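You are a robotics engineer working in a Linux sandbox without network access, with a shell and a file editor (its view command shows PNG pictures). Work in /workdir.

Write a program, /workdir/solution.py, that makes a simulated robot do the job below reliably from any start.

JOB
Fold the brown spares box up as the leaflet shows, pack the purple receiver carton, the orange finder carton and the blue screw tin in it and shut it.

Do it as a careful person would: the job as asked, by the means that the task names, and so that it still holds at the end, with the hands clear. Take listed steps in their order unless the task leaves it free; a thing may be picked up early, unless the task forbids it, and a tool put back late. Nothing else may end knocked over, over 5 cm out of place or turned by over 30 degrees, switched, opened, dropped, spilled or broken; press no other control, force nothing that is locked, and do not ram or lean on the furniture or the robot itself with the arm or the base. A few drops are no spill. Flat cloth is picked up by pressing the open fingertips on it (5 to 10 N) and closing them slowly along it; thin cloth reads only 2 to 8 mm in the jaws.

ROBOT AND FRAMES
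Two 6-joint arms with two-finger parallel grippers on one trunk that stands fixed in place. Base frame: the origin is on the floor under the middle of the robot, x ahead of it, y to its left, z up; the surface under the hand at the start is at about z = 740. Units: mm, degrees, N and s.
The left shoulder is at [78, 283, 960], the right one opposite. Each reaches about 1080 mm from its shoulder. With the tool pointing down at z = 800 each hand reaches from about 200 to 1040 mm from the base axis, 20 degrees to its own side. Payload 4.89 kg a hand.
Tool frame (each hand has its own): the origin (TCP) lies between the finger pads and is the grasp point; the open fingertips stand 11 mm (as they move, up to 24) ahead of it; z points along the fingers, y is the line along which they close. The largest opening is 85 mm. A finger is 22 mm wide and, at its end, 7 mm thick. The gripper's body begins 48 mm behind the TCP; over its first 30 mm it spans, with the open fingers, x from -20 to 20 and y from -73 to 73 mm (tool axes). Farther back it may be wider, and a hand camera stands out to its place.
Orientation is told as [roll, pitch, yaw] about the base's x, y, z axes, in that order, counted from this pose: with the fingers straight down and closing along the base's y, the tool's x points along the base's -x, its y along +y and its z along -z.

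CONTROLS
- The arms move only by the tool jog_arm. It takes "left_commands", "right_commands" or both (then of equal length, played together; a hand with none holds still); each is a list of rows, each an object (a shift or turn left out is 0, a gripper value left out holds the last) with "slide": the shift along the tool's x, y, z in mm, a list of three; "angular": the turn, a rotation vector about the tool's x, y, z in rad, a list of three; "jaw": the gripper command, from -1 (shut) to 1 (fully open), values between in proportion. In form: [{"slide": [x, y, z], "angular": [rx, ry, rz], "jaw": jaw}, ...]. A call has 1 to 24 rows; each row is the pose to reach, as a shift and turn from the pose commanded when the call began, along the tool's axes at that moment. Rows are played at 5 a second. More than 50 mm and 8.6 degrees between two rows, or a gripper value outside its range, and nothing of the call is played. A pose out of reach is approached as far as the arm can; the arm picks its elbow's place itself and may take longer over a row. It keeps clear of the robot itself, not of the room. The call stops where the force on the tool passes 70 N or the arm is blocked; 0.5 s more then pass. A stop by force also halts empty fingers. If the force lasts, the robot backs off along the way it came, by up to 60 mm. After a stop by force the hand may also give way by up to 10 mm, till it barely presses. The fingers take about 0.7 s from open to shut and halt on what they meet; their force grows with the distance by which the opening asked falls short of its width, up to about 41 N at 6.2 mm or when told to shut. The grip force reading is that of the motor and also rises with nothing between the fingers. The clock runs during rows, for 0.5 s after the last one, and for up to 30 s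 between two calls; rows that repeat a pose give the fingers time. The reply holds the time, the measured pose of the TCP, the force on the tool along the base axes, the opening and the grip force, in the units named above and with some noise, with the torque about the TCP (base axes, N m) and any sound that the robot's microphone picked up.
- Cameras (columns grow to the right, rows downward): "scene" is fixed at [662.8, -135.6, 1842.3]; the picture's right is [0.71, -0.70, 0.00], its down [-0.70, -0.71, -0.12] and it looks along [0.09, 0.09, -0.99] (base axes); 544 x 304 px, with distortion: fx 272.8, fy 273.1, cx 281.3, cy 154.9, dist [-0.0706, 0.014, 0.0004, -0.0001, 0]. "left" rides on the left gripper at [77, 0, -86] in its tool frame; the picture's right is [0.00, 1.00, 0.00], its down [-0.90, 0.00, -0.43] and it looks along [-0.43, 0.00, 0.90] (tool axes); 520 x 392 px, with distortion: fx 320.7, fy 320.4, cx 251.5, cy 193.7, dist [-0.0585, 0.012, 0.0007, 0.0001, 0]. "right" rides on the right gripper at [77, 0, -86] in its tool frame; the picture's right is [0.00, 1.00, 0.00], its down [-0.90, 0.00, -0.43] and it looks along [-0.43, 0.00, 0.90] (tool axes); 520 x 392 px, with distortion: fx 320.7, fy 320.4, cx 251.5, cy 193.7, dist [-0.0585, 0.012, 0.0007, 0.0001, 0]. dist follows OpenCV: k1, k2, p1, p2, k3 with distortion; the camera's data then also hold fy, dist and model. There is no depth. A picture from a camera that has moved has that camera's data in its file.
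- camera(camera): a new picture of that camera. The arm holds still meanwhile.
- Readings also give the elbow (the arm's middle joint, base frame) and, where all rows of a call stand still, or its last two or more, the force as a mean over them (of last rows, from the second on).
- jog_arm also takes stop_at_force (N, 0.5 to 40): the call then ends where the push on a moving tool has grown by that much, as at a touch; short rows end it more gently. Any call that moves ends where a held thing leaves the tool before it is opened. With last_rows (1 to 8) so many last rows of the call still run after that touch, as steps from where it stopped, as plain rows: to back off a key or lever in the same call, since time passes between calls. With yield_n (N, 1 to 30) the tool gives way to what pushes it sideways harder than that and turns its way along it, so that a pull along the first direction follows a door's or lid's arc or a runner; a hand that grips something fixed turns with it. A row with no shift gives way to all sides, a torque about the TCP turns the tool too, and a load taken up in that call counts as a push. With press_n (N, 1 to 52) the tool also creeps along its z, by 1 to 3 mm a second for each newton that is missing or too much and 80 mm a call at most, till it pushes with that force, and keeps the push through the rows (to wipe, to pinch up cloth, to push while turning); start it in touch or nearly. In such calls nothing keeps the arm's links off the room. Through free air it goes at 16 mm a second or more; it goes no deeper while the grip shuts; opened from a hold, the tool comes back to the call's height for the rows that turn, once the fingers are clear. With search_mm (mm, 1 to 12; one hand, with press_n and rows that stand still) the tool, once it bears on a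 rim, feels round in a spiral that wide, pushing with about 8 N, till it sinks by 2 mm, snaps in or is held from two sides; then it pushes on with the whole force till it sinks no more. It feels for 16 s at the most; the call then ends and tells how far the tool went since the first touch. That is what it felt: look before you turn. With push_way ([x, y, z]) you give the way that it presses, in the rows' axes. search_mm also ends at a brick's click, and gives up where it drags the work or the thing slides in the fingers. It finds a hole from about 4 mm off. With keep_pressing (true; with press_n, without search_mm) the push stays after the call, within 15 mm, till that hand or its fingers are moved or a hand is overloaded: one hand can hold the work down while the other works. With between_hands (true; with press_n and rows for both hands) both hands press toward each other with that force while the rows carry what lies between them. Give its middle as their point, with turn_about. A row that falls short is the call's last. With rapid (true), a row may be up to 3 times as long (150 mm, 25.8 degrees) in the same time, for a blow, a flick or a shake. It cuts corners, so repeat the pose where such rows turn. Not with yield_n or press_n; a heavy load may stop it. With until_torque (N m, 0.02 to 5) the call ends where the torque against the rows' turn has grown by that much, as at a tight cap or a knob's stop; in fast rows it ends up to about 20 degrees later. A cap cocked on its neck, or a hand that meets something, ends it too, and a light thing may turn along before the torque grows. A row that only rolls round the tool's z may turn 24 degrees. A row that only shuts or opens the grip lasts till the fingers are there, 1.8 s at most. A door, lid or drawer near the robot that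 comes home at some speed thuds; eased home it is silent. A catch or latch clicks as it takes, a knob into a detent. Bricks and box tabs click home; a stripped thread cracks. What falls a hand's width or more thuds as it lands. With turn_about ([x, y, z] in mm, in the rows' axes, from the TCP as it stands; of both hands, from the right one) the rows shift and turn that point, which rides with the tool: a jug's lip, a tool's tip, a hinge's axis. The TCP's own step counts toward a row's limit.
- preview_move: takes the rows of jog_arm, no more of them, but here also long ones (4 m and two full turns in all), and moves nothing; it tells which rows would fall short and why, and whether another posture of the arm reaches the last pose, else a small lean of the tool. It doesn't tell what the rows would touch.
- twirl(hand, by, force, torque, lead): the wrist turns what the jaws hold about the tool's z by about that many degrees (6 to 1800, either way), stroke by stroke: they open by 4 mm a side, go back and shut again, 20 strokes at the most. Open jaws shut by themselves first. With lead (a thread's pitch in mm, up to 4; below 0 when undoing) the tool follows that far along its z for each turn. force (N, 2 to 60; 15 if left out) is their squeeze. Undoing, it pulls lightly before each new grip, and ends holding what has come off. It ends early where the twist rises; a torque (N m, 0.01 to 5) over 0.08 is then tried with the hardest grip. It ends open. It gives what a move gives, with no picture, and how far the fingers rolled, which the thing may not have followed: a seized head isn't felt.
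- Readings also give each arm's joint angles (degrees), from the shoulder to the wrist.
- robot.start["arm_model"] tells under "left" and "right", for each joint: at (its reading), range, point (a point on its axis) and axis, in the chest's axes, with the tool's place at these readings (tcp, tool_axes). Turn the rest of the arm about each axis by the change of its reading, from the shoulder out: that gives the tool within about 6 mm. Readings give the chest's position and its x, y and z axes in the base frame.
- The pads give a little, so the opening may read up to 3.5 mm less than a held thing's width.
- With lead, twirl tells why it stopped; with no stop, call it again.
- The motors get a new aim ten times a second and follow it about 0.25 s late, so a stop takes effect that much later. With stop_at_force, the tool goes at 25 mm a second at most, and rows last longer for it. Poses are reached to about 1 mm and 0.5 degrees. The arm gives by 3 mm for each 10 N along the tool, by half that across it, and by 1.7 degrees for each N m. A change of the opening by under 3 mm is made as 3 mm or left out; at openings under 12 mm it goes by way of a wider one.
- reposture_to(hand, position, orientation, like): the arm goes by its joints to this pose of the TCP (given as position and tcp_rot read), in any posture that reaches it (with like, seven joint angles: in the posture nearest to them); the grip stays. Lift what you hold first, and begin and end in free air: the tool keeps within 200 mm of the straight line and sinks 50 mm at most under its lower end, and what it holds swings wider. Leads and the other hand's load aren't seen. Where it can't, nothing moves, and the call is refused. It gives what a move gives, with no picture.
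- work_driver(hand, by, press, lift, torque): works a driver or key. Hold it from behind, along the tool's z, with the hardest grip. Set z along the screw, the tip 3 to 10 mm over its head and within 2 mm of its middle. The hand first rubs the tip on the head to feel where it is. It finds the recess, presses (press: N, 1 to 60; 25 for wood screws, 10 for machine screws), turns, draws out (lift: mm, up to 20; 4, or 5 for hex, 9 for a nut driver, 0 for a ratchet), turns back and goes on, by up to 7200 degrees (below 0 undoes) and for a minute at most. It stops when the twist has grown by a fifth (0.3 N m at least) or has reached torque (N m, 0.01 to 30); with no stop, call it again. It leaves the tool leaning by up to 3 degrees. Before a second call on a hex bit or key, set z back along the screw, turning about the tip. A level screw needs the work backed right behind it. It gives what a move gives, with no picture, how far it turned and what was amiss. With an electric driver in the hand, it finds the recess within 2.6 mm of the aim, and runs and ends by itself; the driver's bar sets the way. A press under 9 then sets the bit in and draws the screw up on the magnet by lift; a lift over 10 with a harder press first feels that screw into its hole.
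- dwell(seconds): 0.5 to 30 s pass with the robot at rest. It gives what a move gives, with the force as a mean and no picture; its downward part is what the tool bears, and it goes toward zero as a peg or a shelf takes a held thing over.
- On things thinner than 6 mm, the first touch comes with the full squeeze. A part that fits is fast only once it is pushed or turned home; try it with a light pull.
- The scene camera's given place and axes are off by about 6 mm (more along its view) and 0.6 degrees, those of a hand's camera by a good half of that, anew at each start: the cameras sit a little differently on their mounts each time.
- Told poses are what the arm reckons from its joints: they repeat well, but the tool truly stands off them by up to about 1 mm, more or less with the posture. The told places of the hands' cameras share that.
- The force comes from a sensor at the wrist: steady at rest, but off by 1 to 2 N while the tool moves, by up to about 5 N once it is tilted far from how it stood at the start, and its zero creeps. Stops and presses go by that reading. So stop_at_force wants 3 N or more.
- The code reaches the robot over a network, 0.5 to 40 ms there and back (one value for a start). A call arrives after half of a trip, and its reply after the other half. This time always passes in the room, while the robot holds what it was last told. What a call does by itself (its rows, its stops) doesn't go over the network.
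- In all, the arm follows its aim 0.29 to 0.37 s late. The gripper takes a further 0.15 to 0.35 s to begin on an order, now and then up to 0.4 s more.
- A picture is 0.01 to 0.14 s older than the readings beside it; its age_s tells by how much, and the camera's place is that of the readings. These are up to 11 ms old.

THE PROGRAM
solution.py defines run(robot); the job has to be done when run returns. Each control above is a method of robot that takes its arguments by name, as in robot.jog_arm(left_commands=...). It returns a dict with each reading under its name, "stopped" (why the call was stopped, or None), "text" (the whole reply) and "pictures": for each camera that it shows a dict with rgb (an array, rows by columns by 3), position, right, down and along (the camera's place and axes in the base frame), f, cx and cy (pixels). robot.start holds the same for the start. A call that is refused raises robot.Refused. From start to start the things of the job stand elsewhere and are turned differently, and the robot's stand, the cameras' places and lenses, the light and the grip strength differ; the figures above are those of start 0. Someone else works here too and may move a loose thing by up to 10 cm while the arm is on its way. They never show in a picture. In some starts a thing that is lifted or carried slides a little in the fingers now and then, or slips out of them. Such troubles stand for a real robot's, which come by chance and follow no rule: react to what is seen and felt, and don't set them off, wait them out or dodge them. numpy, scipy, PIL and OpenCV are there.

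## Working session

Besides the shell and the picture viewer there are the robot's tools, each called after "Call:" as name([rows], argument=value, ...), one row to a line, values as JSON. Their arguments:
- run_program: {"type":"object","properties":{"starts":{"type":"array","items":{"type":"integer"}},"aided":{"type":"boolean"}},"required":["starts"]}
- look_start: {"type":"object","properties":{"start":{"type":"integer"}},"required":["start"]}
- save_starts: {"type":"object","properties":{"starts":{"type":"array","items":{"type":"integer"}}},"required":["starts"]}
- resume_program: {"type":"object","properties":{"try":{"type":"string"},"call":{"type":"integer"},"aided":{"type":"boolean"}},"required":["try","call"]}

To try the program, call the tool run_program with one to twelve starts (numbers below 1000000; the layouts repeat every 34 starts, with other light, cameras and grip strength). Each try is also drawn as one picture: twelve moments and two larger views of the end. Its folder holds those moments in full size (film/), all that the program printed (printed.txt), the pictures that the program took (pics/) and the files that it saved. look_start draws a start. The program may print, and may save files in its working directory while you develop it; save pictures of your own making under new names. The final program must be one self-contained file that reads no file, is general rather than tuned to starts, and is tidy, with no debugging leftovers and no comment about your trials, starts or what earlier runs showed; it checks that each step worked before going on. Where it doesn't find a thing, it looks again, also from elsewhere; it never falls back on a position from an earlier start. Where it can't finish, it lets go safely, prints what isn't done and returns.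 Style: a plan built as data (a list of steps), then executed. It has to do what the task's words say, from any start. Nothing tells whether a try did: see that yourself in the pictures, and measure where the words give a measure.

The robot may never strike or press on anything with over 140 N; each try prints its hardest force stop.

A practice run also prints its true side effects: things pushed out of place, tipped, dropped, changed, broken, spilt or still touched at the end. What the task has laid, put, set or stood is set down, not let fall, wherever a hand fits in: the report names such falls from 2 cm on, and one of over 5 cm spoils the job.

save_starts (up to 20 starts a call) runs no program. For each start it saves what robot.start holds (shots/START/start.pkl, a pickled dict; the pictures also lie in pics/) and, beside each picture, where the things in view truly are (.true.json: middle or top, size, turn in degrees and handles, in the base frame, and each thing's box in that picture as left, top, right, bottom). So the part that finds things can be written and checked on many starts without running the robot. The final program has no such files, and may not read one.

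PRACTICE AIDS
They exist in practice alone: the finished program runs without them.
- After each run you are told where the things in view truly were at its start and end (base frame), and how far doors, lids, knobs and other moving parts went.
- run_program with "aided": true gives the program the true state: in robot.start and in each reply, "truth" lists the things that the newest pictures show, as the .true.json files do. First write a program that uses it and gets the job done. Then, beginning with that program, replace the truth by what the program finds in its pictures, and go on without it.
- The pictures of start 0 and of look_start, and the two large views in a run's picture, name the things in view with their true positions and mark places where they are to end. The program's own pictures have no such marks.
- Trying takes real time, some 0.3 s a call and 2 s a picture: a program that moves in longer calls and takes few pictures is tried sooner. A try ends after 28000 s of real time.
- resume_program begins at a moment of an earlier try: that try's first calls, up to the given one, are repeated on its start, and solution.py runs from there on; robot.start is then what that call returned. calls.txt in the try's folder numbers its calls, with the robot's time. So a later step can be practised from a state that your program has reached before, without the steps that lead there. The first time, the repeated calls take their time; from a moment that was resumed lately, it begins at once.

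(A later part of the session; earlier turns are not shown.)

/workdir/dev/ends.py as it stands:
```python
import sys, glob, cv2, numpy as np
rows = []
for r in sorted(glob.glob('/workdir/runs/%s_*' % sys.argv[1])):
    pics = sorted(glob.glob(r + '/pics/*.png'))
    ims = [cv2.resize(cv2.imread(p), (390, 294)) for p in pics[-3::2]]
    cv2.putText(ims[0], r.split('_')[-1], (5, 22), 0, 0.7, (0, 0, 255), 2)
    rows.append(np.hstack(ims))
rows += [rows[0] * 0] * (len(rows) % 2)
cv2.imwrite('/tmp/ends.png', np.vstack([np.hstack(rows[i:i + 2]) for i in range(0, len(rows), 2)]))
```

Call:
run_program(starts=[352,353,355,356,358,359], aided=false)

```text
start 352: the program ran to its end; ended at 1014 s after 431 calls; force stops 0; side effects: none; picture: runs/079_start352/film.png
truly, at the start (base frame, mm): brown spares box middle [817.0, -22.0, 741.0], turned 149.0 degrees; purple receiver carton middle [797.0, 373.0, 749.0], turned 155.0 degrees; brown spares box inside top [816.0, -24.0, 743.0], turned 149.0 degrees; orange finder carton middle [908.0, 232.0, 749.0], turned -19.0 degrees; blue screw tin middle [885.0, -377.0, 749.0], turned 93.0 degrees; brown spares box right lid wing middle [628.0, -142.0, 741.0], turned to 0.0 degrees (shut 90.0, open 0.0); brown spares box right front ear middle [774.0, 122.0, 741.0], turned to -0.0 degrees (shut 90.0, open 0.0); brown spares box lid flap middle [669.0, -269.0, 741.0], turned to 0.0 degrees (shut 90.0, open 0.0); brown spares box right side middle [722.0, 34.0, 741.0], turned to 0.0 degrees (shut 90.0, open 0.0); brown spares box lid middle [716.0, -191.0, 741.0], turned to 0.0 degrees (shut 90.0, open 0.0); brown spares box right back ear middle [670.0, -52.0, 741.0], turned to 0.0 degrees (shut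 90.0, open 0.0); brown spares box wall top middle [882.0, 88.0, 741.0], turned to -0.0 degrees (shut 90.0, open 0.0); brown spares box inner wall middle [896.0, 111.0, 741.0], turned to 0.0 degrees (shut 90.0, open 0.0); brown spares box front wall middle [868.0, 64.0, 741.0], turned to -0.0 degrees (shut 90.0, open 0.0); brown spares box back wall middle [765.0, -109.0, 741.0], turned to -0.0 degrees (shut 90.0, open 0.0); brown spares box left lid wing middle [800.0, -245.0, 741.0], turned to 0.0 degrees (shut 90.0, open 0.0)
truly, at the end (base frame, mm): brown spares box middle [760.0, -53.0, 741.0], turned 180.0 degrees; purple receiver carton middle [795.0, -40.0, 752.0], turned 180.0 degrees; brown spares box inside top [760.0, -55.0, 743.0], turned 180.0 degrees; orange finder carton middle [722.0, -41.0, 752.0], turned -180.0 degrees; blue screw tin middle [759.0, -95.0, 752.0], turned 123.0 degrees; brown spares box right lid wing middle [680.0, -57.0, 770.0], turned to 95.9 degrees (shut 90.0, open 0.0); brown spares box right side middle [673.0, -53.0, 766.0], turned to 89.8 degrees (shut 90.0, open 0.0); brown spares box wall top middle [760.0, 21.0, 790.0], turned to 89.4 degrees (shut 90.0, open 0.0); brown spares box lid middle [760.0, -60.0, 788.0], turned to 93.7 degrees (shut 90.0, open 0.0); brown spares box lid flap middle [760.0, 12.0, 767.0], turned to 85.9 degrees (shut 90.0, open 0.0); brown spares box inner wall middle [760.0, 17.0, 766.0], turned to 89.7 degrees (shut 90.0, open 0.0); brown spares box front wall middle [760.0, 24.0, 766.0], turned to 89.4 degrees (shut 90.0, open 0.0); brown spares box right back ear middle [700.0, -126.0, 766.0], turned to 89.4 degrees (shut 90.0, open 0.0); brown spares box back wall middle [760.0, -131.0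, 766.0], turned to 87.5 degrees (shut 90.0, open 0.0); brown spares box left lid wing middle [840.0, -58.0, 770.0], turned to 96.3 degrees (shut 90.0, open 0.0); brown spares box left side middle [847.0, -53.0, 766.0], turned to 89.4 degrees (shut 90.0, open 0.0)
truly, parts that move: brown spares box right lid wing turns from 90 (shut) to 0 (open) degrees: 0 at the start, 0 to 162.7 on the way, 95.9 at the end; brown spares box right front ear turns from 90 (shut) to 0 (open) degrees: -0 at the start, -60.1 to 159.3 on the way, 89.6 at the end; brown spares box lid flap turns from 90 (shut) to 0 (open) degrees: 0 at the start, 0 to 109.5 on the way, 85.9 at the end; brown spares box right side turns from 90 (shut) to 0 (open) degrees: 0 at the start, 0 to 155 on the way, 89.8 at the end; brown spares box lid turns from 90 (shut) to 0 (open) degrees: 0 at the start, -0.2 to 93.7 on the way, 93.7 at the end; brown spares box right back ear turns from 90 (shut) to 0 (open) degrees: 0 at the start, -60 to 166.4 on the way, 89.4 at the end; brown spares box wall top turns from 90 (shut) to 0 (open) degrees: -0 at the start, -0 to 97 on the way, 89.4 at the end; brown spares box inner wall turns from 90 (shut) to 0 (open) degrees: 0 at the start, 0 to 108.3 on the way, 89.7 at the end
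done: fold the right side up
done: fold the left side up
done: turn the right front ear in
done: turn the right back ear in
done: turn the left back ear in
done: turn the left front ear in
done: stand the front wall up
done: roll the inner wall in
done: press the tabs home
done: fold the back wall up
done: fold the flap up
done: fold the left wing up
done: fold the right wing up
done: set the box on its floor
done: pack the purple receiver carton
done: pack the orange finder carton
done: pack the blue screw tin
done: shut the lid
The box is folded, packed and shut.

start 353: the program ran to its end; ended at 1008 s after 432 calls; force stops 0; side effects: none; picture: runs/079_start353/film.png
truly, at the start (base frame, mm): brown spares box middle [797.0, 60.0, 741.0], turned 158.0 degrees; purple receiver carton middle [756.0, 360.0, 749.0], turned 54.0 degrees; brown spares box inside top [797.0, 59.0, 743.0], turned 158.0 degrees; orange finder carton middle [675.0, 239.0, 749.0], turned -103.0 degrees; blue screw tin middle [850.0, -348.0, 749.0], turned -138.0 degrees; brown spares box right front ear middle [734.0, 197.0, 741.0], turned to -0.0 degrees (shut 90.0, open 0.0); brown spares box right side middle [695.0, 103.0, 741.0], turned to 0.0 degrees (shut 90.0, open 0.0); brown spares box right lid wing middle [629.0, -86.0, 741.0], turned to 0.0 degrees (shut 90.0, open 0.0); brown spares box lid flap middle [688.0, -205.0, 741.0], turned to 0.0 degrees (shut 90.0, open 0.0); brown spares box lid middle [723.0, -121.0, 741.0], turned to 0.0 degrees (shut 90.0, open 0.0); brown spares box right back ear middle [657.0, 10.0, 741.0], turned to 0.0 degrees (shut 90.0, open 0.0); brown spares box front wall middle [836.0, 154.0, 741.0], turned to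 -0.0 degrees (shut 90.0, open 0.0); brown spares box wall top middle [846.0, 179.0, 741.0], turned to -0.0 degrees (shut 90.0, open 0.0); brown spares box inner wall middle [857.0, 204.0, 741.0], turned to 0.0 degrees (shut 90.0, open 0.0); brown spares box back wall middle [759.0, -33.0, 741.0], turned to -0.0 degrees (shut 90.0, open 0.0); brown spares box left lid wing middle [814.0, -162.0, 741.0], turned to 0.0 degrees (shut 90.0, open 0.0)
truly, at the end (base frame, mm): brown spares box middle [799.0, -1.0, 741.0], turned 173.0 degrees; purple receiver carton middle [837.0, 6.0, 752.0], turned -8.0 degrees; brown spares box inside top [799.0, -3.0, 743.0], turned 173.0 degrees; orange finder carton middle [764.0, 16.0, 752.0], turned 173.0 degrees; brown spares box right lid wing middle [719.0, 4.0, 769.0], turned to 96.3 degrees (shut 90.0, open 0.0); brown spares box right side middle [713.0, 10.0, 766.0], turned to 89.8 degrees (shut 90.0, open 0.0); brown spares box wall top middle [808.0, 72.0, 790.0], turned to 88.2 degrees (shut 90.0, open 0.0); brown spares box lid middle [798.0, -8.0, 788.0], turned to 94.0 degrees (shut 90.0, open 0.0); brown spares box lid flap middle [807.0, 63.0, 766.0], turned to 85.7 degrees (shut 90.0, open 0.0); brown spares box inner wall middle [808.0, 68.0, 766.0], turned to 91.0 degrees (shut 90.0, open 0.0); brown spares box front wall middle [809.0, 75.0, 766.0], turned to 89.4 degrees (shut 90.0, open 0.0); brown spares box right back ear middle [730.0, -67.0, 766.0], turned to 89.4 degrees (shut 90.0, open 0.0); brown spares box back wall middle [789.0, -78.0, 766.0], turned to 87.5 degrees (shut 90.0, open 0.0); brown spares box left lid wing middle [878.0, -16.0, 769.0], turned to 96.6 degrees (shut 90.0, open 0.0);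 brown spares box left side middle [885.0, -13.0, 766.0], turned to 89.5 degrees (shut 90.0, open 0.0); brown spares box left back ear middle [849.0, -82.0, 766.0], turned to 89.4 degrees (shut 90.0, open 0.0)
truly, parts that move: brown spares box right front ear turns from 90 (shut) to 0 (open) degrees: -0 at the start, -57.7 to 161.8 on the way, 89.6 at the end; brown spares box right side turns from 90 (shut) to 0 (open) degrees: 0 at the start, 0 to 154.2 on the way, 89.8 at the end; brown spares box right lid wing turns from 90 (shut) to 0 (open) degrees: 0 at the start, 0 to 163.5 on the way, 96.3 at the end; brown spares box lid flap turns from 90 (shut) to 0 (open) degrees: 0 at the start, 0 to 109.2 on the way, 85.7 at the end; brown spares box lid turns from 90 (shut) to 0 (open) degrees: 0 at the start, -0.2 to 94 on the way, 94 at the end; brown spares box right back ear turns from 90 (shut) to 0 (open) degrees: 0 at the start, -57.6 to 158.8 on the way, 89.4 at the end; brown spares box front wall turns from 90 (shut) to 0 (open) degrees: -0 at the start, -0 to 91.9 on the way, 89.4 at the end; brown spares box wall top turns from 90 (shut) to 0 (open) degrees: -0 at the start, -0 to 97.2 on the way, 88.2 at the end
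done: fold the right side up
done: fold the left side up
done: turn the left back ear in
done: turn the right front ear in
done: turn the left front ear in
done: turn the right back ear in
done: stand the front wall up
done: roll the inner wall in
done: press the tabs home
done: fold the back wall up
done: fold the flap up
done: fold the right wing up
done: fold the left wing up
done: set the box on its floor
done: pack the purple receiver carton
done: pack the orange finder carton
done: pack the blue screw tin
done: shut the lid
The box is folded, packed and shut.

start 355: the program ran to its end; ended at 1033 s after 430 calls; force stops 0; side effects: none; picture: runs/079_start355/film.png
truly, at the start (base frame, mm): brown spares box middle [825.0, 254.0, 741.0], turned -167.0 degrees; purple receiver carton middle [774.0, 500.0, 749.0], turned -65.0 degrees; brown spares box inside top [825.0, 253.0, 743.0], turned -167.0 degrees; orange finder carton middle [1021.0, 427.0, 749.0], turned -177.0 degrees; blue screw tin middle [774.0, -284.0, 749.0], turned 174.0 degrees; brown spares box right front ear middle [693.0, 328.0, 741.0], turned to -0.0 degrees (shut 90.0, open 0.0); brown spares box inner wall middle [789.0, 405.0, 741.0], turned to 0.0 degrees (shut 90.0, open 0.0); brown spares box right side middle [717.0, 229.0, 741.0], turned to 0.0 degrees (shut 90.0, open 0.0); brown spares box wall top middle [795.0, 379.0, 741.0], turned to -0.0 degrees (shut 90.0, open 0.0); brown spares box front wall middle [801.0, 352.0, 741.0], turned to -0.0 degrees (shut 90.0, open 0.0); brown spares box right lid wing middle [773.0, 37.0, 741.0], turned to 0.0 degrees (shut 90.0, open 0.0); brown spares box right back ear middle [740.0, 131.0, 741.0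], turned to 0.0 degrees (shut 90.0, open 0.0); brown spares box lid flap middle [891.0, -25.0, 741.0], turned to 0.0 degrees (shut 90.0, open 0.0)
truly, at the end (base frame, mm): brown spares box middle [826.0, 101.0, 741.0], turned 166.0 degrees; purple receiver carton middle [862.0, 106.0, 752.0], turned -15.0 degrees; brown spares box inside top [825.0, 100.0, 743.0], turned 166.0 degrees; orange finder carton middle [790.0, 123.0, 752.0], turned 166.0 degrees; brown spares box right lid wing middle [747.0, 117.0, 770.0], turned to 96.2 degrees (shut 90.0, open 0.0); brown spares box right side middle [742.0, 123.0, 766.0], turned to 89.6 degrees (shut 90.0, open 0.0); brown spares box wall top middle [844.0, 173.0, 789.0], turned to 91.4 degrees (shut 90.0, open 0.0); brown spares box lid middle [824.0, 95.0, 789.0], turned to 93.3 degrees (shut 90.0, open 0.0); brown spares box lid flap middle [842.0, 165.0, 768.0], turned to 86.4 degrees (shut 90.0, open 0.0); brown spares box inner wall middle [843.0, 169.0, 766.0], turned to 87.7 degrees (shut 90.0, open 0.0); brown spares box front wall middle [845.0, 176.0, 766.0], turned to 89.4 degrees (shut 90.0, open 0.0); brown spares box right back ear middle [750.0, 45.0, 766.0], turned to 89.4 degrees (shut 90.0, open 0.0); brown spares box back wall middle [807.0, 26.0, 766.0], turned to 87.4 degrees (shut 90.0, open 0.0); brown spares box left lid wing middle [902.0, 77.0, 770.0], turned to 97.0 degrees (shut 90.0, open 0.0); brown spares box left side middle [910.0, 80.0, 766.0], turned to 89.4 degrees (shut 90.0, open 0.0); brown spares box left back ear middle [865.0, 15.0, 766.0], turned to 89.4 degrees (shut 90.0, open 0.0)
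truly, parts that move: brown spares box right front ear turns from 90 (shut) to 0 (open) degrees: -0 at the start, -58.3 to 161.8 on the way, 89.6 at the end; brown spares box inner wall turns from 90 (shut) to 0 (open) degrees: 0 at the start, 0 to 109.2 on the way, 87.7 at the end; brown spares box right side turns from 90 (shut) to 0 (open) degrees: 0 at the start, 0 to 154.4 on the way, 89.6 at the end; brown spares box wall top turns from 90 (shut) to 0 (open) degrees: -0 at the start, -0 to 96.9 on the way, 91.4 at the end; brown spares box front wall turns from 90 (shut) to 0 (open) degrees: -0 at the start, -0.1 to 92.7 on the way, 89.4 at the end; brown spares box right lid wing turns from 90 (shut) to 0 (open) degrees: 0 at the start, 0 to 163.4 on the way, 96.2 at the end; brown spares box right back ear turns from 90 (shut) to 0 (open) degrees: 0 at the start, -58.2 to 164.3 on the way, 89.4 at the end; brown spares box lid flap turns from 90 (shut) to 0 (open) degrees: 0 at the start, 0 to 108.8 on the way, 86.4 at the end
done: fold the left side up
done: fold the right side up
done: turn the left front ear in
done: turn the right front ear in
done: turn the left back ear in
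done: turn the right back ear in
done: stand the front wall up
done: roll the inner wall in
done: press the tabs home
done: fold the back wall up
done: fold the flap up
done: fold the right wing up
done: fold the left wing up
done: set the box on its floor
done: pack the purple receiver carton
done: pack the orange finder carton
done: pack the blue screw tin
done: shut the lid
The box is folded, packed and shut.

start 356: the program ran to its end; ended at 1037 s after 449 calls; force stops 0; side effects: none; picture: runs/079_start356/film.png
truly, at the start (base frame, mm): brown spares box middle [816.0, 126.0, 741.0], turned 177.0 degrees; purple receiver carton middle [744.0, 405.0, 749.0], turned 159.0 degrees; brown spares box inside top [816.0, 124.0, 743.0], turned 177.0 degrees; orange finder carton middle [1020.0, 417.0, 749.0], turned -71.0 degrees; blue screw tin middle [804.0, -245.0, 749.0], turned -143.0 degrees; brown spares box right front ear middle [711.0, 234.0, 741.0], turned to -0.0 degrees (shut 90.0, open 0.0); brown spares box right lid wing middle [706.0, -68.0, 741.0], turned to 0.0 degrees (shut 90.0, open 0.0); brown spares box right back ear middle [701.0, 31.0, 741.0], turned to 0.0 degrees (shut 90.0, open 0.0); brown spares box right side middle [706.0, 131.0, 741.0], turned to 0.0 degrees (shut 90.0, open 0.0); brown spares box inner wall middle [824.0, 281.0, 741.0], turned to 0.0 degrees (shut 90.0, open 0.0); brown spares box wall top middle [823.0, 254.0, 741.0], turned to -0.0 degrees (shut 90.0, open 0.0); brown spares box front wall middle [822.0, 226.0, 741.0], turned to -0.0 degrees (shut 90.0, open 0.0); brown spares box lid flap middle [801.0, -161.0, 741.0], turned to 0.0 degrees (shut 90.0, open 0.0); brown spares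 box lid middle [806.0, -70.0, 741.0], turned to 0.0 degrees (shut 90.0, open 0.0); brown spares box back wall middle [811.0, 25.0, 741.0], turned to -0.0 degrees (shut 90.0, open 0.0)
truly, at the end (base frame, mm): brown spares box middle [789.0, 155.0, 741.0], turned 163.0 degrees; purple receiver carton middle [827.0, 156.0, 752.0], turned 163.0 degrees; brown spares box inside top [789.0, 153.0, 743.0], turned 163.0 degrees; orange finder carton middle [755.0, 178.0, 752.0], turned -17.0 degrees; brown spares box right lid wing middle [712.0, 174.0, 770.0], turned to 96.0 degrees (shut 90.0, open 0.0); brown spares box right side middle [707.0, 180.0, 766.0], turned to 89.9 degrees (shut 90.0, open 0.0); brown spares box lid middle [787.0, 148.0, 789.0], turned to 93.2 degrees (shut 90.0, open 0.0); brown spares box wall top middle [811.0, 226.0, 790.0], turned to 88.6 degrees (shut 90.0, open 0.0); brown spares box right back ear middle [711.0, 102.0, 766.0], turned to 89.4 degrees (shut 90.0, open 0.0); brown spares box lid flap middle [808.0, 218.0, 768.0], turned to 86.4 degrees (shut 90.0, open 0.0); brown spares box inner wall middle [810.0, 222.0, 766.0], turned to 90.5 degrees (shut 90.0, open 0.0); brown spares box front wall middle [812.0, 229.0, 766.0], turned to 89.4 degrees (shut 90.0, open 0.0); brown spares box back wall middle [767.0, 81.0, 766.0], turned to 87.4 degrees (shut 90.0, open 0.0); brown spares box left lid wing middle [864.0, 128.0, 770.0], turned to 97.5 degrees (shut 90.0, open 0.0); brown spares box left back ear middle [825.0, 67.0, 766.0], turned to 89.4 degrees (shut 90.0, open 0.0); brown spares box left side middle [873.0, 130.0, 766.0], turned to 89.3 degrees (shut 90.0, open 0.0)
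truly, parts that move: brown spares box right front ear turns from 90 (shut) to 0 (open) degrees: -0 at the start, -63.1 to 157.3 on the way, 89.6 at the end; brown spares box right lid wing turns from 90 (shut) to 0 (open) degrees: 0 at the start, 0 to 162.9 on the way, 96 at the end; brown spares box right back ear turns from 90 (shut) to 0 (open) degrees: 0 at the start, -63.1 to 165.8 on the way, 89.4 at the end; brown spares box right side turns from 90 (shut) to 0 (open) degrees: 0 at the start, 0 to 155.9 on the way, 89.9 at the end; brown spares box inner wall turns from 90 (shut) to 0 (open) degrees: 0 at the start, 0 to 101.2 on the way, 90.5 at the end; brown spares box wall top turns from 90 (shut) to 0 (open) degrees: -0 at the start, -0 to 97.4 on the way, 88.6 at the end; brown spares box front wall turns from 90 (shut) to 0 (open) degrees: -0 at the start, -0 to 92 on the way, 89.4 at the end; brown spares box lid flap turns from 90 (shut) to 0 (open) degrees: 0 at the start, 0 to 110 on the way, 86.4 at the end
done: fold the right side up
done: fold the left side up
done: turn the right front ear in
done: turn the right back ear in
done: turn the left back ear in
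done: turn the left front ear in
done: stand the front wall up
done: roll the inner wall in
done: press the tabs home
done: fold the back wall up
done: fold the right wing up
done: fold the flap up
done: fold the left wing up
done: set the box on its floor
done: pack the purple receiver carton
done: pack the orange finder carton
done: pack the blue screw tin
done: shut the lid
The box is folded, packed and shut.

start 358: the program ran to its end; ended at 973 s after 410 calls; force stops 0; side effects: none; picture: runs/079_start358/film.png
truly, at the start (base frame, mm): brown spares box middle [785.0, 82.0, 741.0], turned 179.0 degrees; purple receiver carton middle [797.0, 373.0, 749.0], turned -127.0 degrees; brown spares box inside top [785.0, 80.0, 743.0], turned 179.0 degrees; orange finder carton middle [700.0, 332.0, 749.0], turned -130.0 degrees; blue screw tin middle [704.0, -360.0, 749.0], turned -104.0 degrees; brown spares box right lid wing middle [680.0, -115.0, 741.0], turned to 0.0 degrees (shut 90.0, open 0.0); brown spares box lid flap middle [778.0, -206.0, 741.0], turned to 0.0 degrees (shut 90.0, open 0.0); brown spares box lid middle [780.0, -115.0, 741.0], turned to 0.0 degrees (shut 90.0, open 0.0); brown spares box right back ear middle [672.0, -16.0, 741.0], turned to 0.0 degrees (shut 90.0, open 0.0); brown spares box right front ear middle [677.0, 187.0, 741.0], turned to -0.0 degrees (shut 90.0, open 0.0); brown spares box back wall middle [783.0, -19.0, 741.0], turned to -0.0 degrees (shut 90.0, open 0.0); brown spares box inner wall middle [789.0, 237.0, 741.0], turned to 0.0 degrees (shut 90.0, open 0.0); brown spares box wall top middle [788.0, 210.0, 741.0], turned to -0.0 degrees (shut 90.0, open 0.0); brown spares box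 front wall middle [788.0, 182.0, 741.0], turned to -0.0 degrees (shut 90.0, open 0.0); brown spares box left lid wing middle [880.0, -120.0, 741.0], turned to 0.0 degrees (shut 90.0, open 0.0); brown spares box right side middle [674.0, 84.0, 741.0], turned to 0.0 degrees (shut 90.0, open 0.0)
truly, at the end (base frame, mm): brown spares box middle [724.0, 24.0, 741.0], turned -164.0 degrees; purple receiver carton middle [756.0, 45.0, 752.0], turned -164.0 degrees; brown spares box inside top [724.0, 22.0, 743.0], turned -164.0 degrees; orange finder carton middle [684.0, 24.0, 752.0], turned -164.0 degrees; brown spares box right lid wing middle [648.0, -3.0, 771.0], turned to 96.8 degrees (shut 90.0, open 0.0); brown spares box right side middle [641.0, 0.0, 766.0], turned to 89.9 degrees (shut 90.0, open 0.0); brown spares box wall top middle [703.0, 94.0, 790.0], turned to 86.4 degrees (shut 90.0, open 0.0); brown spares box lid middle [726.0, 17.0, 789.0], turned to 93.1 degrees (shut 90.0, open 0.0); brown spares box lid flap middle [706.0, 86.0, 769.0], turned to 86.6 degrees (shut 90.0, open 0.0); brown spares box inner wall middle [705.0, 91.0, 766.0], turned to 92.7 degrees (shut 90.0, open 0.0); brown spares box front wall middle [703.0, 97.0, 766.0], turned to 89.4 degrees (shut 90.0, open 0.0); brown spares box right back ear middle [687.0, -64.0, 766.0], turned to 89.4 degrees (shut 90.0, open 0.0); brown spares box back wall middle [746.0, -51.0, 766.0], turned to 87.4 degrees (shut 90.0, open 0.0); brown spares box left lid wing middle [802.0, 42.0, 771.0], turned to 97.1 degrees (shut 90.0, open 0.0); brown spares box left side middle [807.0, 48.0, 766.0], turned to 89.6 degrees (shut 90.0, open 0.0); brown spares box left back ear middle [802.0, -30.0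, 766.0], turned to 89.4 degrees (shut 90.0, open 0.0)
truly, parts that move: brown spares box right lid wing turns from 90 (shut) to 0 (open) degrees: 0 at the start, 0 to 164.3 on the way, 96.8 at the end; brown spares box lid flap turns from 90 (shut) to 0 (open) degrees: 0 at the start, 0 to 112.5 on the way, 86.6 at the end; brown spares box lid turns from 90 (shut) to 0 (open) degrees: 0 at the start, -0.2 to 93.1 on the way, 93.1 at the end; brown spares box right back ear turns from 90 (shut) to 0 (open) degrees: 0 at the start, -58.1 to 156.9 on the way, 89.4 at the end; brown spares box right front ear turns from 90 (shut) to 0 (open) degrees: -0 at the start, -58.1 to 160.1 on the way, 89.6 at the end; brown spares box back wall turns from 90 (shut) to 0 (open) degrees: -0 at the start, -0.3 to 90.5 on the way, 87.4 at the end; brown spares box inner wall turns from 90 (shut) to 0 (open) degrees: 0 at the start, 0 to 100.4 on the way, 92.7 at the end; brown spares box wall top turns from 90 (shut) to 0 (open) degrees: -0 at the start, -0 to 97.1 on the way, 86.4 at the end
done: fold the right side up
done: fold the left side up
done: turn the left front ear in
done: turn the right back ear in
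done: turn the right front ear in
done: turn the left back ear in
done: stand the front wall up
done: roll the inner wall in
done: press the tabs home
done: fold the back wall up
done: fold the flap up
done: fold the right wing up
done: fold the left wing up
done: set the box on its floor
done: pack the purple receiver carton
done: pack the orange finder carton
done: pack the blue screw tin
done: shut the lid
The box is folded, packed and shut.

start 359: the program ran to its end; ended at 980 s after 421 calls; force stops 0; side effects: none; picture: runs/079_start359/film.png
truly, at the start (base frame, mm): brown spares box middle [778.0, 56.0, 741.0], turned 178.0 degrees; purple receiver carton middle [867.0, 408.0, 749.0], turned 27.0 degrees; brown spares box inside top [778.0, 54.0, 743.0], turned 178.0 degrees; orange finder carton middle [685.0, 304.0, 749.0], turned 140.0 degrees; blue screw tin middle [878.0, -311.0, 749.0], turned 46.0 degrees; brown spares box right front ear middle [671.0, 162.0, 741.0], turned to -0.0 degrees (shut 90.0, open 0.0); brown spares box inner wall middle [783.0, 211.0, 741.0], turned to 0.0 degrees (shut 90.0, open 0.0); brown spares box wall top middle [782.0, 184.0, 741.0], turned to -0.0 degrees (shut 90.0, open 0.0); brown spares box right lid wing middle [672.0, -140.0, 741.0], turned to 0.0 degrees (shut 90.0, open 0.0); brown spares box right back ear middle [665.0, -41.0, 741.0], turned to 0.0 degrees (shut 90.0, open 0.0); brown spares box front wall middle [781.0, 157.0, 741.0], turned to -0.0 degrees (shut 90.0, open 0.0); brown spares box right side middle [668.0, 59.0, 741.0], turned to 0.0 degrees (shut 90.0, open 0.0); brown spares box lid middle [772.0, -140.0, 741.0], turned to 0.0 degrees (shut 90.0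, open 0.0); brown spares box back wall middle [775.0, -45.0, 741.0], turned to -0.0 degrees (shut 90.0, open 0.0); brown spares box lid flap middle [769.0, -231.0, 741.0], turned to 0.0 degrees (shut 90.0, open 0.0); brown spares box left front ear middle [892.0, 155.0, 741.0], turned to -0.0 degrees (shut 90.0, open 0.0)
truly, at the end (base frame, mm): brown spares box middle [782.0, 59.0, 741.0], turned -179.0 degrees; purple receiver carton middle [818.0, 72.0, 752.0], turned 0.0 degrees; brown spares box inside top [782.0, 57.0, 743.0], turned -179.0 degrees; orange finder carton middle [746.0, 71.0, 752.0], turned 1.0 degrees; brown spares box right lid wing middle [702.0, 54.0, 770.0], turned to 96.2 degrees (shut 90.0, open 0.0); brown spares box right side middle [696.0, 58.0, 766.0], turned to 89.7 degrees (shut 90.0, open 0.0); brown spares box wall top middle [782.0, 132.0, 790.0], turned to 89.9 degrees (shut 90.0, open 0.0); brown spares box lid middle [782.0, 52.0, 788.0], turned to 93.6 degrees (shut 90.0, open 0.0); brown spares box lid flap middle [782.0, 124.0, 767.0], turned to 86.1 degrees (shut 90.0, open 0.0); brown spares box inner wall middle [782.0, 128.0, 766.0], turned to 89.3 degrees (shut 90.0, open 0.0); brown spares box front wall middle [781.0, 136.0, 766.0], turned to 89.4 degrees (shut 90.0, open 0.0); brown spares box right back ear middle [723.0, -15.0, 766.0], turned to 89.4 degrees (shut 90.0, open 0.0); brown spares box back wall middle [783.0, -19.0, 766.0], turned to 87.5 degrees (shut 90.0, open 0.0); brown spares box left lid wing middle [862.0, 55.0, 770.0], turned to 96.9 degrees (shut 90.0, open 0.0); brown spares box left side middle [869.0, 60.0, 766.0], turned to 89.4 degrees (shut 90.0, open 0.0); brown spares box left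 back ear middle [843.0, -14.0, 766.0], turned to 89.4 degrees (shut 90.0, open 0.0)
truly, parts that move: brown spares box right front ear turns from 90 (shut) to 0 (open) degrees: -0 at the start, -62.3 to 159.9 on the way, 89.6 at the end; brown spares box inner wall turns from 90 (shut) to 0 (open) degrees: 0 at the start, 0 to 102.5 on the way, 89.3 at the end; brown spares box wall top turns from 90 (shut) to 0 (open) degrees: -0 at the start, -0 to 97.1 on the way, 89.9 at the end; brown spares box right lid wing turns from 90 (shut) to 0 (open) degrees: 0 at the start, 0 to 163.1 on the way, 96.2 at the end; brown spares box right back ear turns from 90 (shut) to 0 (open) degrees: 0 at the start, -62.2 to 162.4 on the way, 89.4 at the end; brown spares box front wall turns from 90 (shut) to 0 (open) degrees: -0 at the start, -0 to 91.9 on the way, 89.4 at the end; brown spares box right side turns from 90 (shut) to 0 (open) degrees: 0 at the start, 0 to 155.6 on the way, 89.7 at the end; brown spares box lid turns from 90 (shut) to 0 (open) degrees: 0 at the start, -0.5 to 93.6 on the way, 93.6 at the end
done: fold the right side up
done: fold the left side up
done: turn the left front ear in
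done: turn the right front ear in
done: turn the left back ear in
done: turn the right back ear in
done: stand the front wall up
done: roll the inner wall in
done: press the tabs home
done: fold the back wall up
done: fold the flap up
done: fold the left wing up
done: fold the right wing up
done: set the box on its floor
done: pack the purple receiver carton
done: pack the orange finder carton
done: pack the blue screw tin
done: shut the lid
The box is folded, packed and shut.
```

```bash
cd /workdir && python dev/ends.py 079 && cmp solution.py old/final_v1.py && echo same; cat src/30_vision.py
```

```text
same


# ---------------------------------------------------------------- seeing

CARD_HUE = -56.0
# How far a camera may be off its told place: a turn and a shift on its mount, and a tilt of the arm that bears it.
MOUNT_SPREAD = {'scene': vec(0.6, 0.6, 0.6, 5, 5, 8, 0.001, 0.001),
                **dict.fromkeys(HANDS, vec(0.4, 0.4, 0.4, 3, 3, 7, 0.25, 0.25))}
TCP_IN_CAMERA = vec(0, 32, 110)


def sample(image, pixels):
    """The image at these pixels, interpolated; zero outside it."""
    flat = np.float32(pixels).reshape(-1, pixels.shape[-2], 2)
    values = cv2.remap(np.float32(image), flat, None, cv2.INTER_LINEAR, borderValue=0)
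    return values.reshape(pixels.shape[:-1] + image.shape[2:])


def on_grid(centre, count, cell, z):
    """A square of points, count cells to each side of the centre; rows run along y."""
    x, y = np.meshgrid(*(middle + cell * np.arange(-count, count + 1) for middle in centre[:2]))
    return np.dstack([x, y, np.full_like(x, z)])


class Picture:
    """A picture in tones of the table's white, with its camera and the parts that the arms leave open."""

    def __init__(self, camera, data, mount_error, postures):
        self.camera, self.lens = camera, data['dist']
        self.focal, self.middle = vec(data['f'], data['fy']), vec(data['cx'], data['cy'])
        self.told = Frame(np.column_stack([data['right'], data['down'], data['along']]), data['position'])
        self.correct(mount_error)
        rgb = np.float32(data['rgb']) + 6
        weakest = rgb.min(2)
        tone = rgb / np.median(rgb[weakest >= np.percentile(weakest, 92)], 0)
        self.light = tone.min(2)
        self.chroma = cv2.GaussianBlur(tone[..., ::2] - tone[..., 1:2], (0, 0), 0.6)
        self.strength = np.linalg.norm(self.chroma, axis=2)
        self.glare = np.float32(data['rgb'].max(2) > 246)
        self.open = np.ones(weakest.shape, np.float32)
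        for posture in postures:
            for centre, radius in zip(posture.centres, posture.radii):
                depth = self.frame.local(centre)[2]
                if depth > radius + 10:
                    u, v = np.int32(self.project(centre))
                    cv2.circle(self.open, (int(u), int(v)), int(self.focal[0] * (radius / depth + 0.015)), 0, -1)

    def correct(self, mount_error):
        on_mount, of_arm = Rotation.from_rotvec([mount_error[:3], (*mount_error[6:], 0)], degrees=True).as_matrix()
        pivot = self.told(TCP_IN_CAMERA)
        self.frame = Frame(of_arm, pivot - of_arm @ pivot).then(self.told).then(Frame(on_mount, mount_error[3:6]))

    def project(self, points):
        local = self.frame.local(points)
        x, y = np.moveaxis(np.clip(local[..., :2] / np.maximum(local[..., 2:], 1), -4, 4), -1, 0)
        k1, k2, p1, p2, k3 = self.lens
        r = np.minimum(x * x + y * y, 2.5)
        gain = 1 + r * (k1 + r * (k2 + r * k3))
        return np.stack([x * gain + 2 * p1 * x * y + p2 * (r + 2 * x * x),
                         y * gain + 2 * p2 * x * y + p1 * (r + 2 * y * y)], -1) * self.focal + self.middle

    def colour(self, hue, least=0.0, loosely=0.0):
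        """From 0 to 1, how clearly each pixel has this hue; where loosely is 1, a hue near it will do."""
        along, aside = self.chroma @ level(hue)[:2], self.chroma @ level(hue + 90)[:2]
        return np.float32(np.clip((along - (1.8 - 1.2 * loosely) * abs(aside) - least) / (0.08 - least / 2), 0, 1))

    def bare(self, light=0.55):
        return np.float32((self.light > light) & (self.strength < 0.06))

    def dark(self):
        """The floor beyond the table's edge."""
        return np.float32((self.light < 0.36) & (self.strength < 0.045))

    def cover(self, parts):
        """The pixels that these convex sets of points cover."""
        mask = np.zeros(self.light.shape, np.float32)
        for pixels in parts:
            cv2.fillConvexPoly(mask, cv2.convexHull(np.int32(pixels.reshape(-1, 2) * 16)), 1, shift=4)
        return mask

    def search(self, evidence, marks, centre, span, cell, yaws):
        """Slides marks (x, y, height, weight) over the table; gives the score and place of their best match."""
        inner = round(span / cell)
        margin = math.ceil(np.hypot(marks[:, 0], marks[:, 1]).max() / cell) + 1
        heights = np.round(marks[:, 2] / cell) * cell
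        layers = {z: sample((2 * evidence - 1) * self.open,
                            self.project(on_grid(centre, inner + margin, cell, TABLE + z))) for z in set(heights)}
        best, size = (-math.inf, None), 2 * inner + 1
        for yaw in yaws:
            shifts = margin + np.int32(np.round(marks[:, :3] @ turn(UP, yaw).T / cell))
            total = sum(np.float32(weight) * layers[z][row:row + size, column:column + size]
                        for (column, row, _), z, weight in zip(shifts, heights, marks[:, 3]))
            _, score, _, (column, row) = cv2.minMaxLoc(total)
            if score > best[0]:
                best = score, {'x': centre[0] + (column - inner) * cell, 'y': centre[1] + (row - inner) * cell,
                               'yaw': float(yaw)}
        return best


def marks_of(inside, outside):
    """Marks for a search that scores 1 if all inside points show the colour and no outside point does."""
    return np.vstack([np.column_stack([points, np.full(len(points), sign / (2 * len(points)))])
                      for points, sign in ((np.array(inside), 1), (np.array(outside), -1))])


def box_marks(state):
    card = box_points(state)
    grid = on_grid((0, 65), 14, 20.0, 0).reshape(-1, 3)
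    away = (cdist(grid[:, :2], card[:, :2]) - 0.4 * card[:, 2]).min(1)
    return marks_of(card[::len(card) // 130], grid[(away > 8) & (away < 32)])


Outline = collections.namedtuple('Outline', 'face piece points normals brighter expected')


class Body:
    """A thing made of flat plates. Its state holds x, y, yaw and the angles of its folds."""

    def __init__(self, outlines, thickness):
        self.faces, self.spans, following = {}, {}, []
        for name, outline in outlines.items():
            loop = along_outline(outline, 6)
            self.faces[name] = np.array([np.column_stack([loop, np.full(len(loop), z)]) for z in (0, thickness)])
            self.spans[name] = slice(len(following), len(following) + len(loop))
            following += list(len(following) + np.roll(np.arange(len(loop)), -1))
        self.following = np.array(following)

    def rims(self, picture, state):
        """The pixels of the plates' lower and upper rims."""
        frames = panel_frames(state)
        return picture.project(place_of(state)(np.hstack([frames[name](face) for name, face in self.faces.items()])))

    def cover(self, picture, state):
        rims = self.rims(picture, state)
        return picture.cover(rims[:, span] for span in self.spans.values())

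    def edges(self, picture, state):
        """The middles, normals and lengths of the rims' short pieces in the picture."""
        rims = self.rims(picture, state)
        along = (rims[:, self.following] - rims).mean(0)
        length = np.linalg.norm(along, axis=1) + 1e-9
        return (rims + rims[:, self.following]) / 2, along[:, ::-1] * (1, -1) / length[:, None], length

    def outline(self, picture, state, reach):
        """Finds the body's outline against table and floor, within some pixels of where the state puts it."""
        middles, normals, length = self.edges(picture, state)
        piece = np.tile(np.arange(len(length)), 2)
        normals = np.vstack([normals, -normals])
        face = (middles[:, piece] * normals).sum(2).argmax(0)
        points = middles[face, piece]
        beyond = points[:, None] + normals[:, None] * vec(2.5, 5)[:, None]
        free = sample((1 - self.cover(picture, state)) * picture.open, beyond).min(1) > 0.9
        face, piece, points, normals = (part[free & (length[piece] > 0.8)] for part in (face, piece, points, normals))
        if not len(points):
            return Outline(face, piece, points, normals, np.zeros(0), 0)
        offsets = np.arange(-reach, reach + 0.1, 0.5)

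        def profile(image, shift):
            return sample(image, points[:, None] + normals[:, None] * (offsets + shift)[:, None])

        brighter = np.round(profile(picture.bare() - picture.dark(), 3))
        coloured = np.max([profile(picture.strength, -depth) for depth in (1.5, 3.5, 6)], 0) > 0.07
        rise = (profile(picture.light, 0.8) - profile(picture.light, -0.8)) * brighter * coloured
        peak = (rise / (1 + 0.5 * abs(offsets) / reach)).argmax(1)
        weights = np.maximum(rise - 0.4 * rise.max(1, keepdims=True), 0) * (abs(offsets - offsets[peak, None]) < 1.6)
        found = (rise.max(1) > 0.06) & (weights.sum(1) > 0)
        points = points + normals * (weights @ offsets / (weights.sum(1) + 1e-9))[:, None]
        brighter = brighter[np.arange(len(peak)), peak]
        return Outline(*(part[found] for part in (face, piece, points, normals, brighter)), len(found))

    def fit(self, pictures, state, free=None, mounts=None, reaches=(10, 5, 3)):
        """Fits the place, the free folds and, if given, the cameras' mount errors to the outlines.

        Returns the new state and the least share of a picture's expected outline that was found to match."""
        spread = {'x': 15, 'y': 15, 'yaw': 5, **(free or {})}
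        cameras = sorted({picture.camera for picture in pictures}) if mounts else []

        def unpacked(values):
            for camera, error in zip(cameras, values[len(spread) + len(pictures):].reshape(-1, 8)):
                mounts[camera] = error * MOUNT_SPREAD[camera]
                for picture in pictures:
                    if picture.camera == camera:
                        picture.correct(mounts[camera])
            return {**state, **{key: state[key] + spread[key] * value for key, value in zip(spread, values)}}

        def misses(values):
            now = unpacked(values)
            return [((self.edges(picture, now)[0][seen.face, seen.piece] - seen.points) * seen.normals).sum(1)
                    + 0.3 * glare * seen.brighter
                    for picture, seen, glare in zip(pictures, outlines, values[len(spread):])]

        def residuals(values):
            miss = np.hstack(misses(values)) / (0.25 * reach)
            return np.hstack([np.sign(miss) * np.sqrt(np.log1p(miss ** 2)), values])

        values = np.hstack([np.zeros(len(spread) + len(pictures))]
                           + [mounts[camera] / MOUNT_SPREAD[camera] for camera in cameras])
        for reach in reaches:
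            outlines = [self.outline(picture, unpacked(values), reach) for picture in pictures]
            values = least_squares(residuals, values, max_nfev=12, ftol=1e-4).x
        return unpacked(values), min(np.count_nonzero(abs(miss) < 1.5) / max(15, outline.expected)
                                     for miss, outline in zip(misses(values), outlines))

    def scan(self, picture, state, name, angles):
        """The angle of one fold that best explains the card's colour, its rims and the flutes in its cut edges."""
        evidence = (picture.colour(CARD_HUE) - picture.bare() - picture.dark()) * picture.open
        shade = cv2.GaussianBlur(np.log(picture.light), (0, 0), 0.8)
        slope = np.dstack([cv2.Sobel(shade, -1, 1, 0), cv2.Sobel(shade, -1, 0, 1)]) / 8
        flutes = np.minimum(np.sqrt(abs(cv2.cornerMinEigenVal(shade, 5))) / 0.05, 1)
        flutes *= cv2.blur(picture.colour(CARD_HUE), (5, 5)) > 0.3
        span = self.spans[name]

        def score(angle):
            trial = {**state, name: angle}
            middles, normals, length = self.edges(picture, trial)
            sharp = np.minimum(abs((sample(slope, middles[:, span]) * normals[span]).sum(2)).max(0) / 0.12, 1)
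            fluted, seen = (sample(image, middles[:, span].mean(0)) for image in (flutes, picture.open))
            rims = (sharp + 3 * fluted - 0.75) * seen @ length[span]
            return float((self.cover(picture, trial) * evidence).sum()) / 8 + rims

        return float(max(angles, key=score))


BOX = Body({name: panel[3] for name, panel in PANELS.items()}, CARD)


class Item:
    """A thing to pack: its size, its hue, and how far from its middle that hue shows from above."""

    def __init__(self, name, size, hue, least=0.0, round_=False):
        self.name, self.size, self.hue, self.least, self.round = name, vec(*size), hue, least, round_
        half = self.size[:2] / 2
        if round_:
            self.shape = np.array([half * level(a)[:2] for a in range(0, 360, 15)])
        else:
            self.shape = half * np.array([(1, -1), (1, 1), (-1, 1), (-1, -1)])
        self.body = Body({'floor': self.shape}, size[2])
        rim = along_outline(self.shape, 9)
        inside, outside = (np.column_stack([rim * (half + by) / half, np.full(len(rim), z)])
                           for by, z in ((-3, size[2] - 3), (14, 0)))
        self.marks = marks_of(inside, np.vstack([outside, [(0, 0, size[2])] * 4]) if round_ else outside)
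        self.yaws = [0] if round_ else range(0, 180, 10)
        self.points = panel_points(self.shape) + UP * (size[2] - CARD / 2)


# The leaflet is a wedge; its frame has the origin in the middle of its lower edge and y towards its back.
LEAFLET_SLOPE = vec(0, 150, 260)
LEAFLET_MARKS = marks_of(
    *([EX * x + LEAFLET_SLOPE * up for up, row in rows for x in row] for rows in (
        ((0.74, (-165, -140, -52, 51, 150)), (0.455, (-155, -47, 56, 138, 168)), (0.157, (-116, -86, 88, 118))),
        ((0.86, (-150, -50, 50, 150)), (0.6, (-150, -100, 0, 100)), (0.45, (-98, 5)),
         (0.16, (-180, -25, 25, 180)), (0.32, (-150, -100, 0))))))
LEAFLET_POINTS = np.array([vec(x, y, 8) + LEAFLET_SLOPE * k
                           for x in np.linspace(-225, 225, 27) for k in np.linspace(0, 1, 19)
                           for y in np.linspace(-12, 200 - 190 * k, 5 if abs(x) > 220 else 2)])
```

View /tmp/ends.png

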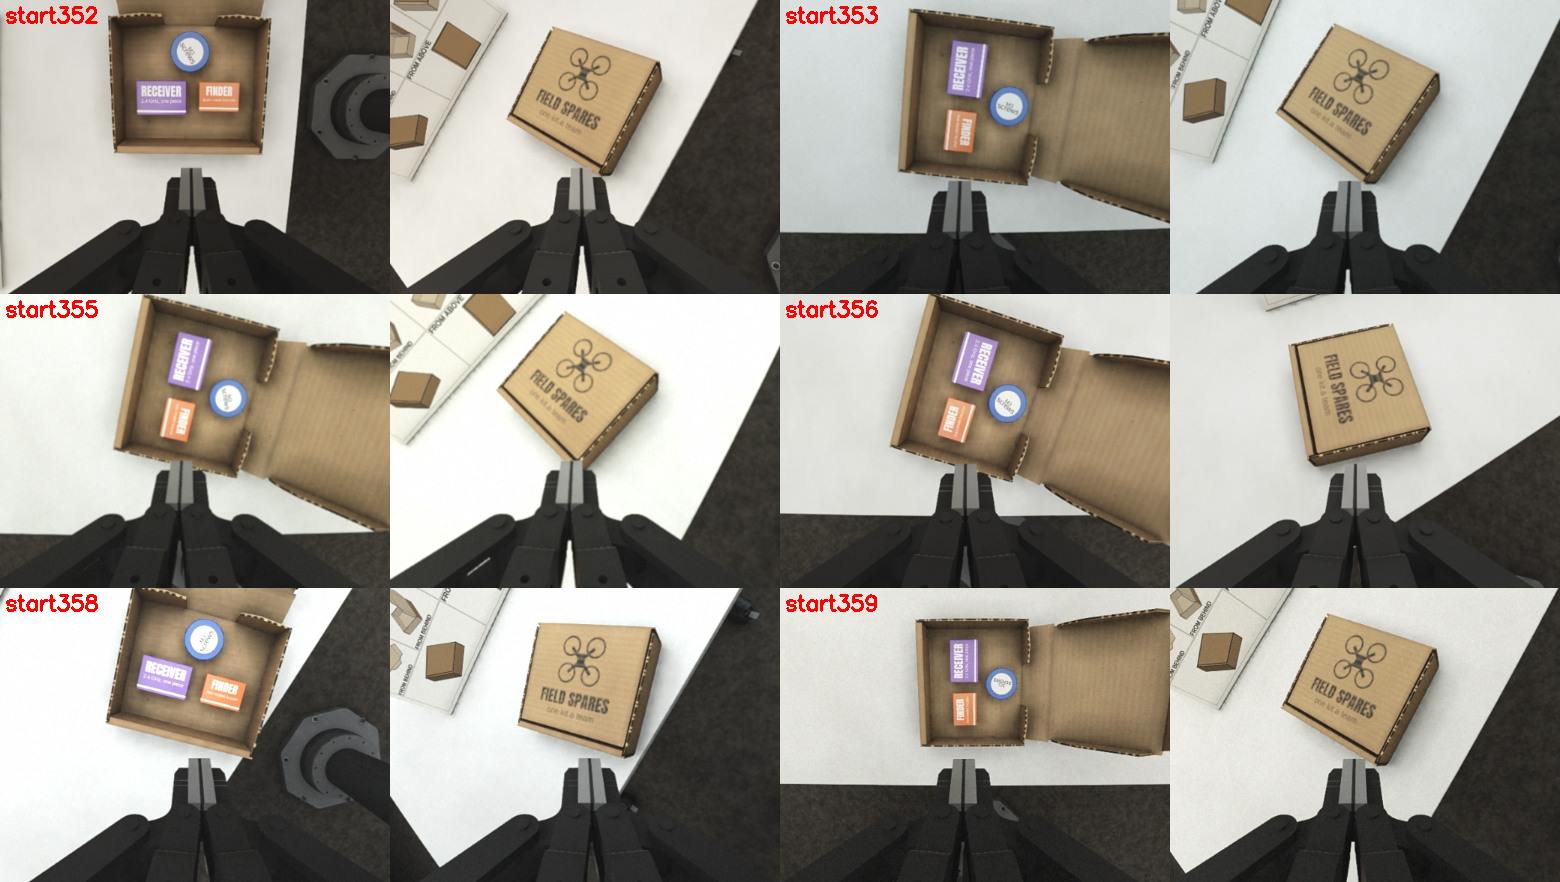

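```bash
cd /workdir && python - <<'EOF'
import glob, cv2, numpy as np, json
rows = []
for r in ('078_start343', '078_start349'):
    pics = sorted(glob.glob('runs/%s/pics/*.png' % r))[-9:-2]
    ims = []
    for p in pics:
        im = cv2.resize(cv2.imread(p), (280, 211)); cv2.putText(im, p.split('/')[-1][:-4], (5, 18), 0, 0.6, (0, 0, 255), 2); ims.append(im)
    rows.append(np.hstack(ims))
cv2.imwrite('/tmp/slip.png', np.vstack(rows))
EOF
sed -n '368,402p' runs/078_start343/calls.txt | cut -c1-60 | tr '\n' ';'
```

```text
368 875.4 s jog_arm;369 876.2 s jog_arm;370 876.2 s camera;371 877.3 s jog_arm;372 879.2 s jog_arm;373 880.8 s jog_arm;374 882.0 s jog_arm;375 887.5 s jog_arm;376 888.7 s jog_arm;377 890.3 s jog_arm;378 894.7 s jog_arm;379 896.4 s jog_arm;380 896.5 s camera;381 899.5 s jog_arm;382 900.3 s jog_arm;383 900.3 s camera;384 902.7 s jog_arm;385 908.1 s jog_arm;386 910.0 s jog_arm;387 910.0 s camera;388 913.9 s jog_arm;389 914.7 s jog_arm;390 914.7 s camera;391 915.8 s jog_arm;392 917.7 s jog_arm;393 919.3 s jog_arm;394 920.5 s jog_arm;395 926.9 s jog_arm;396 928.9 s jog_arm;397 933.3 s jog_arm;398 934.7 s jog_arm;399 936.1 s jog_arm;400 937.7 s jog_arm;401 938.5 s jog_arm;402 938.5 s camera;
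```

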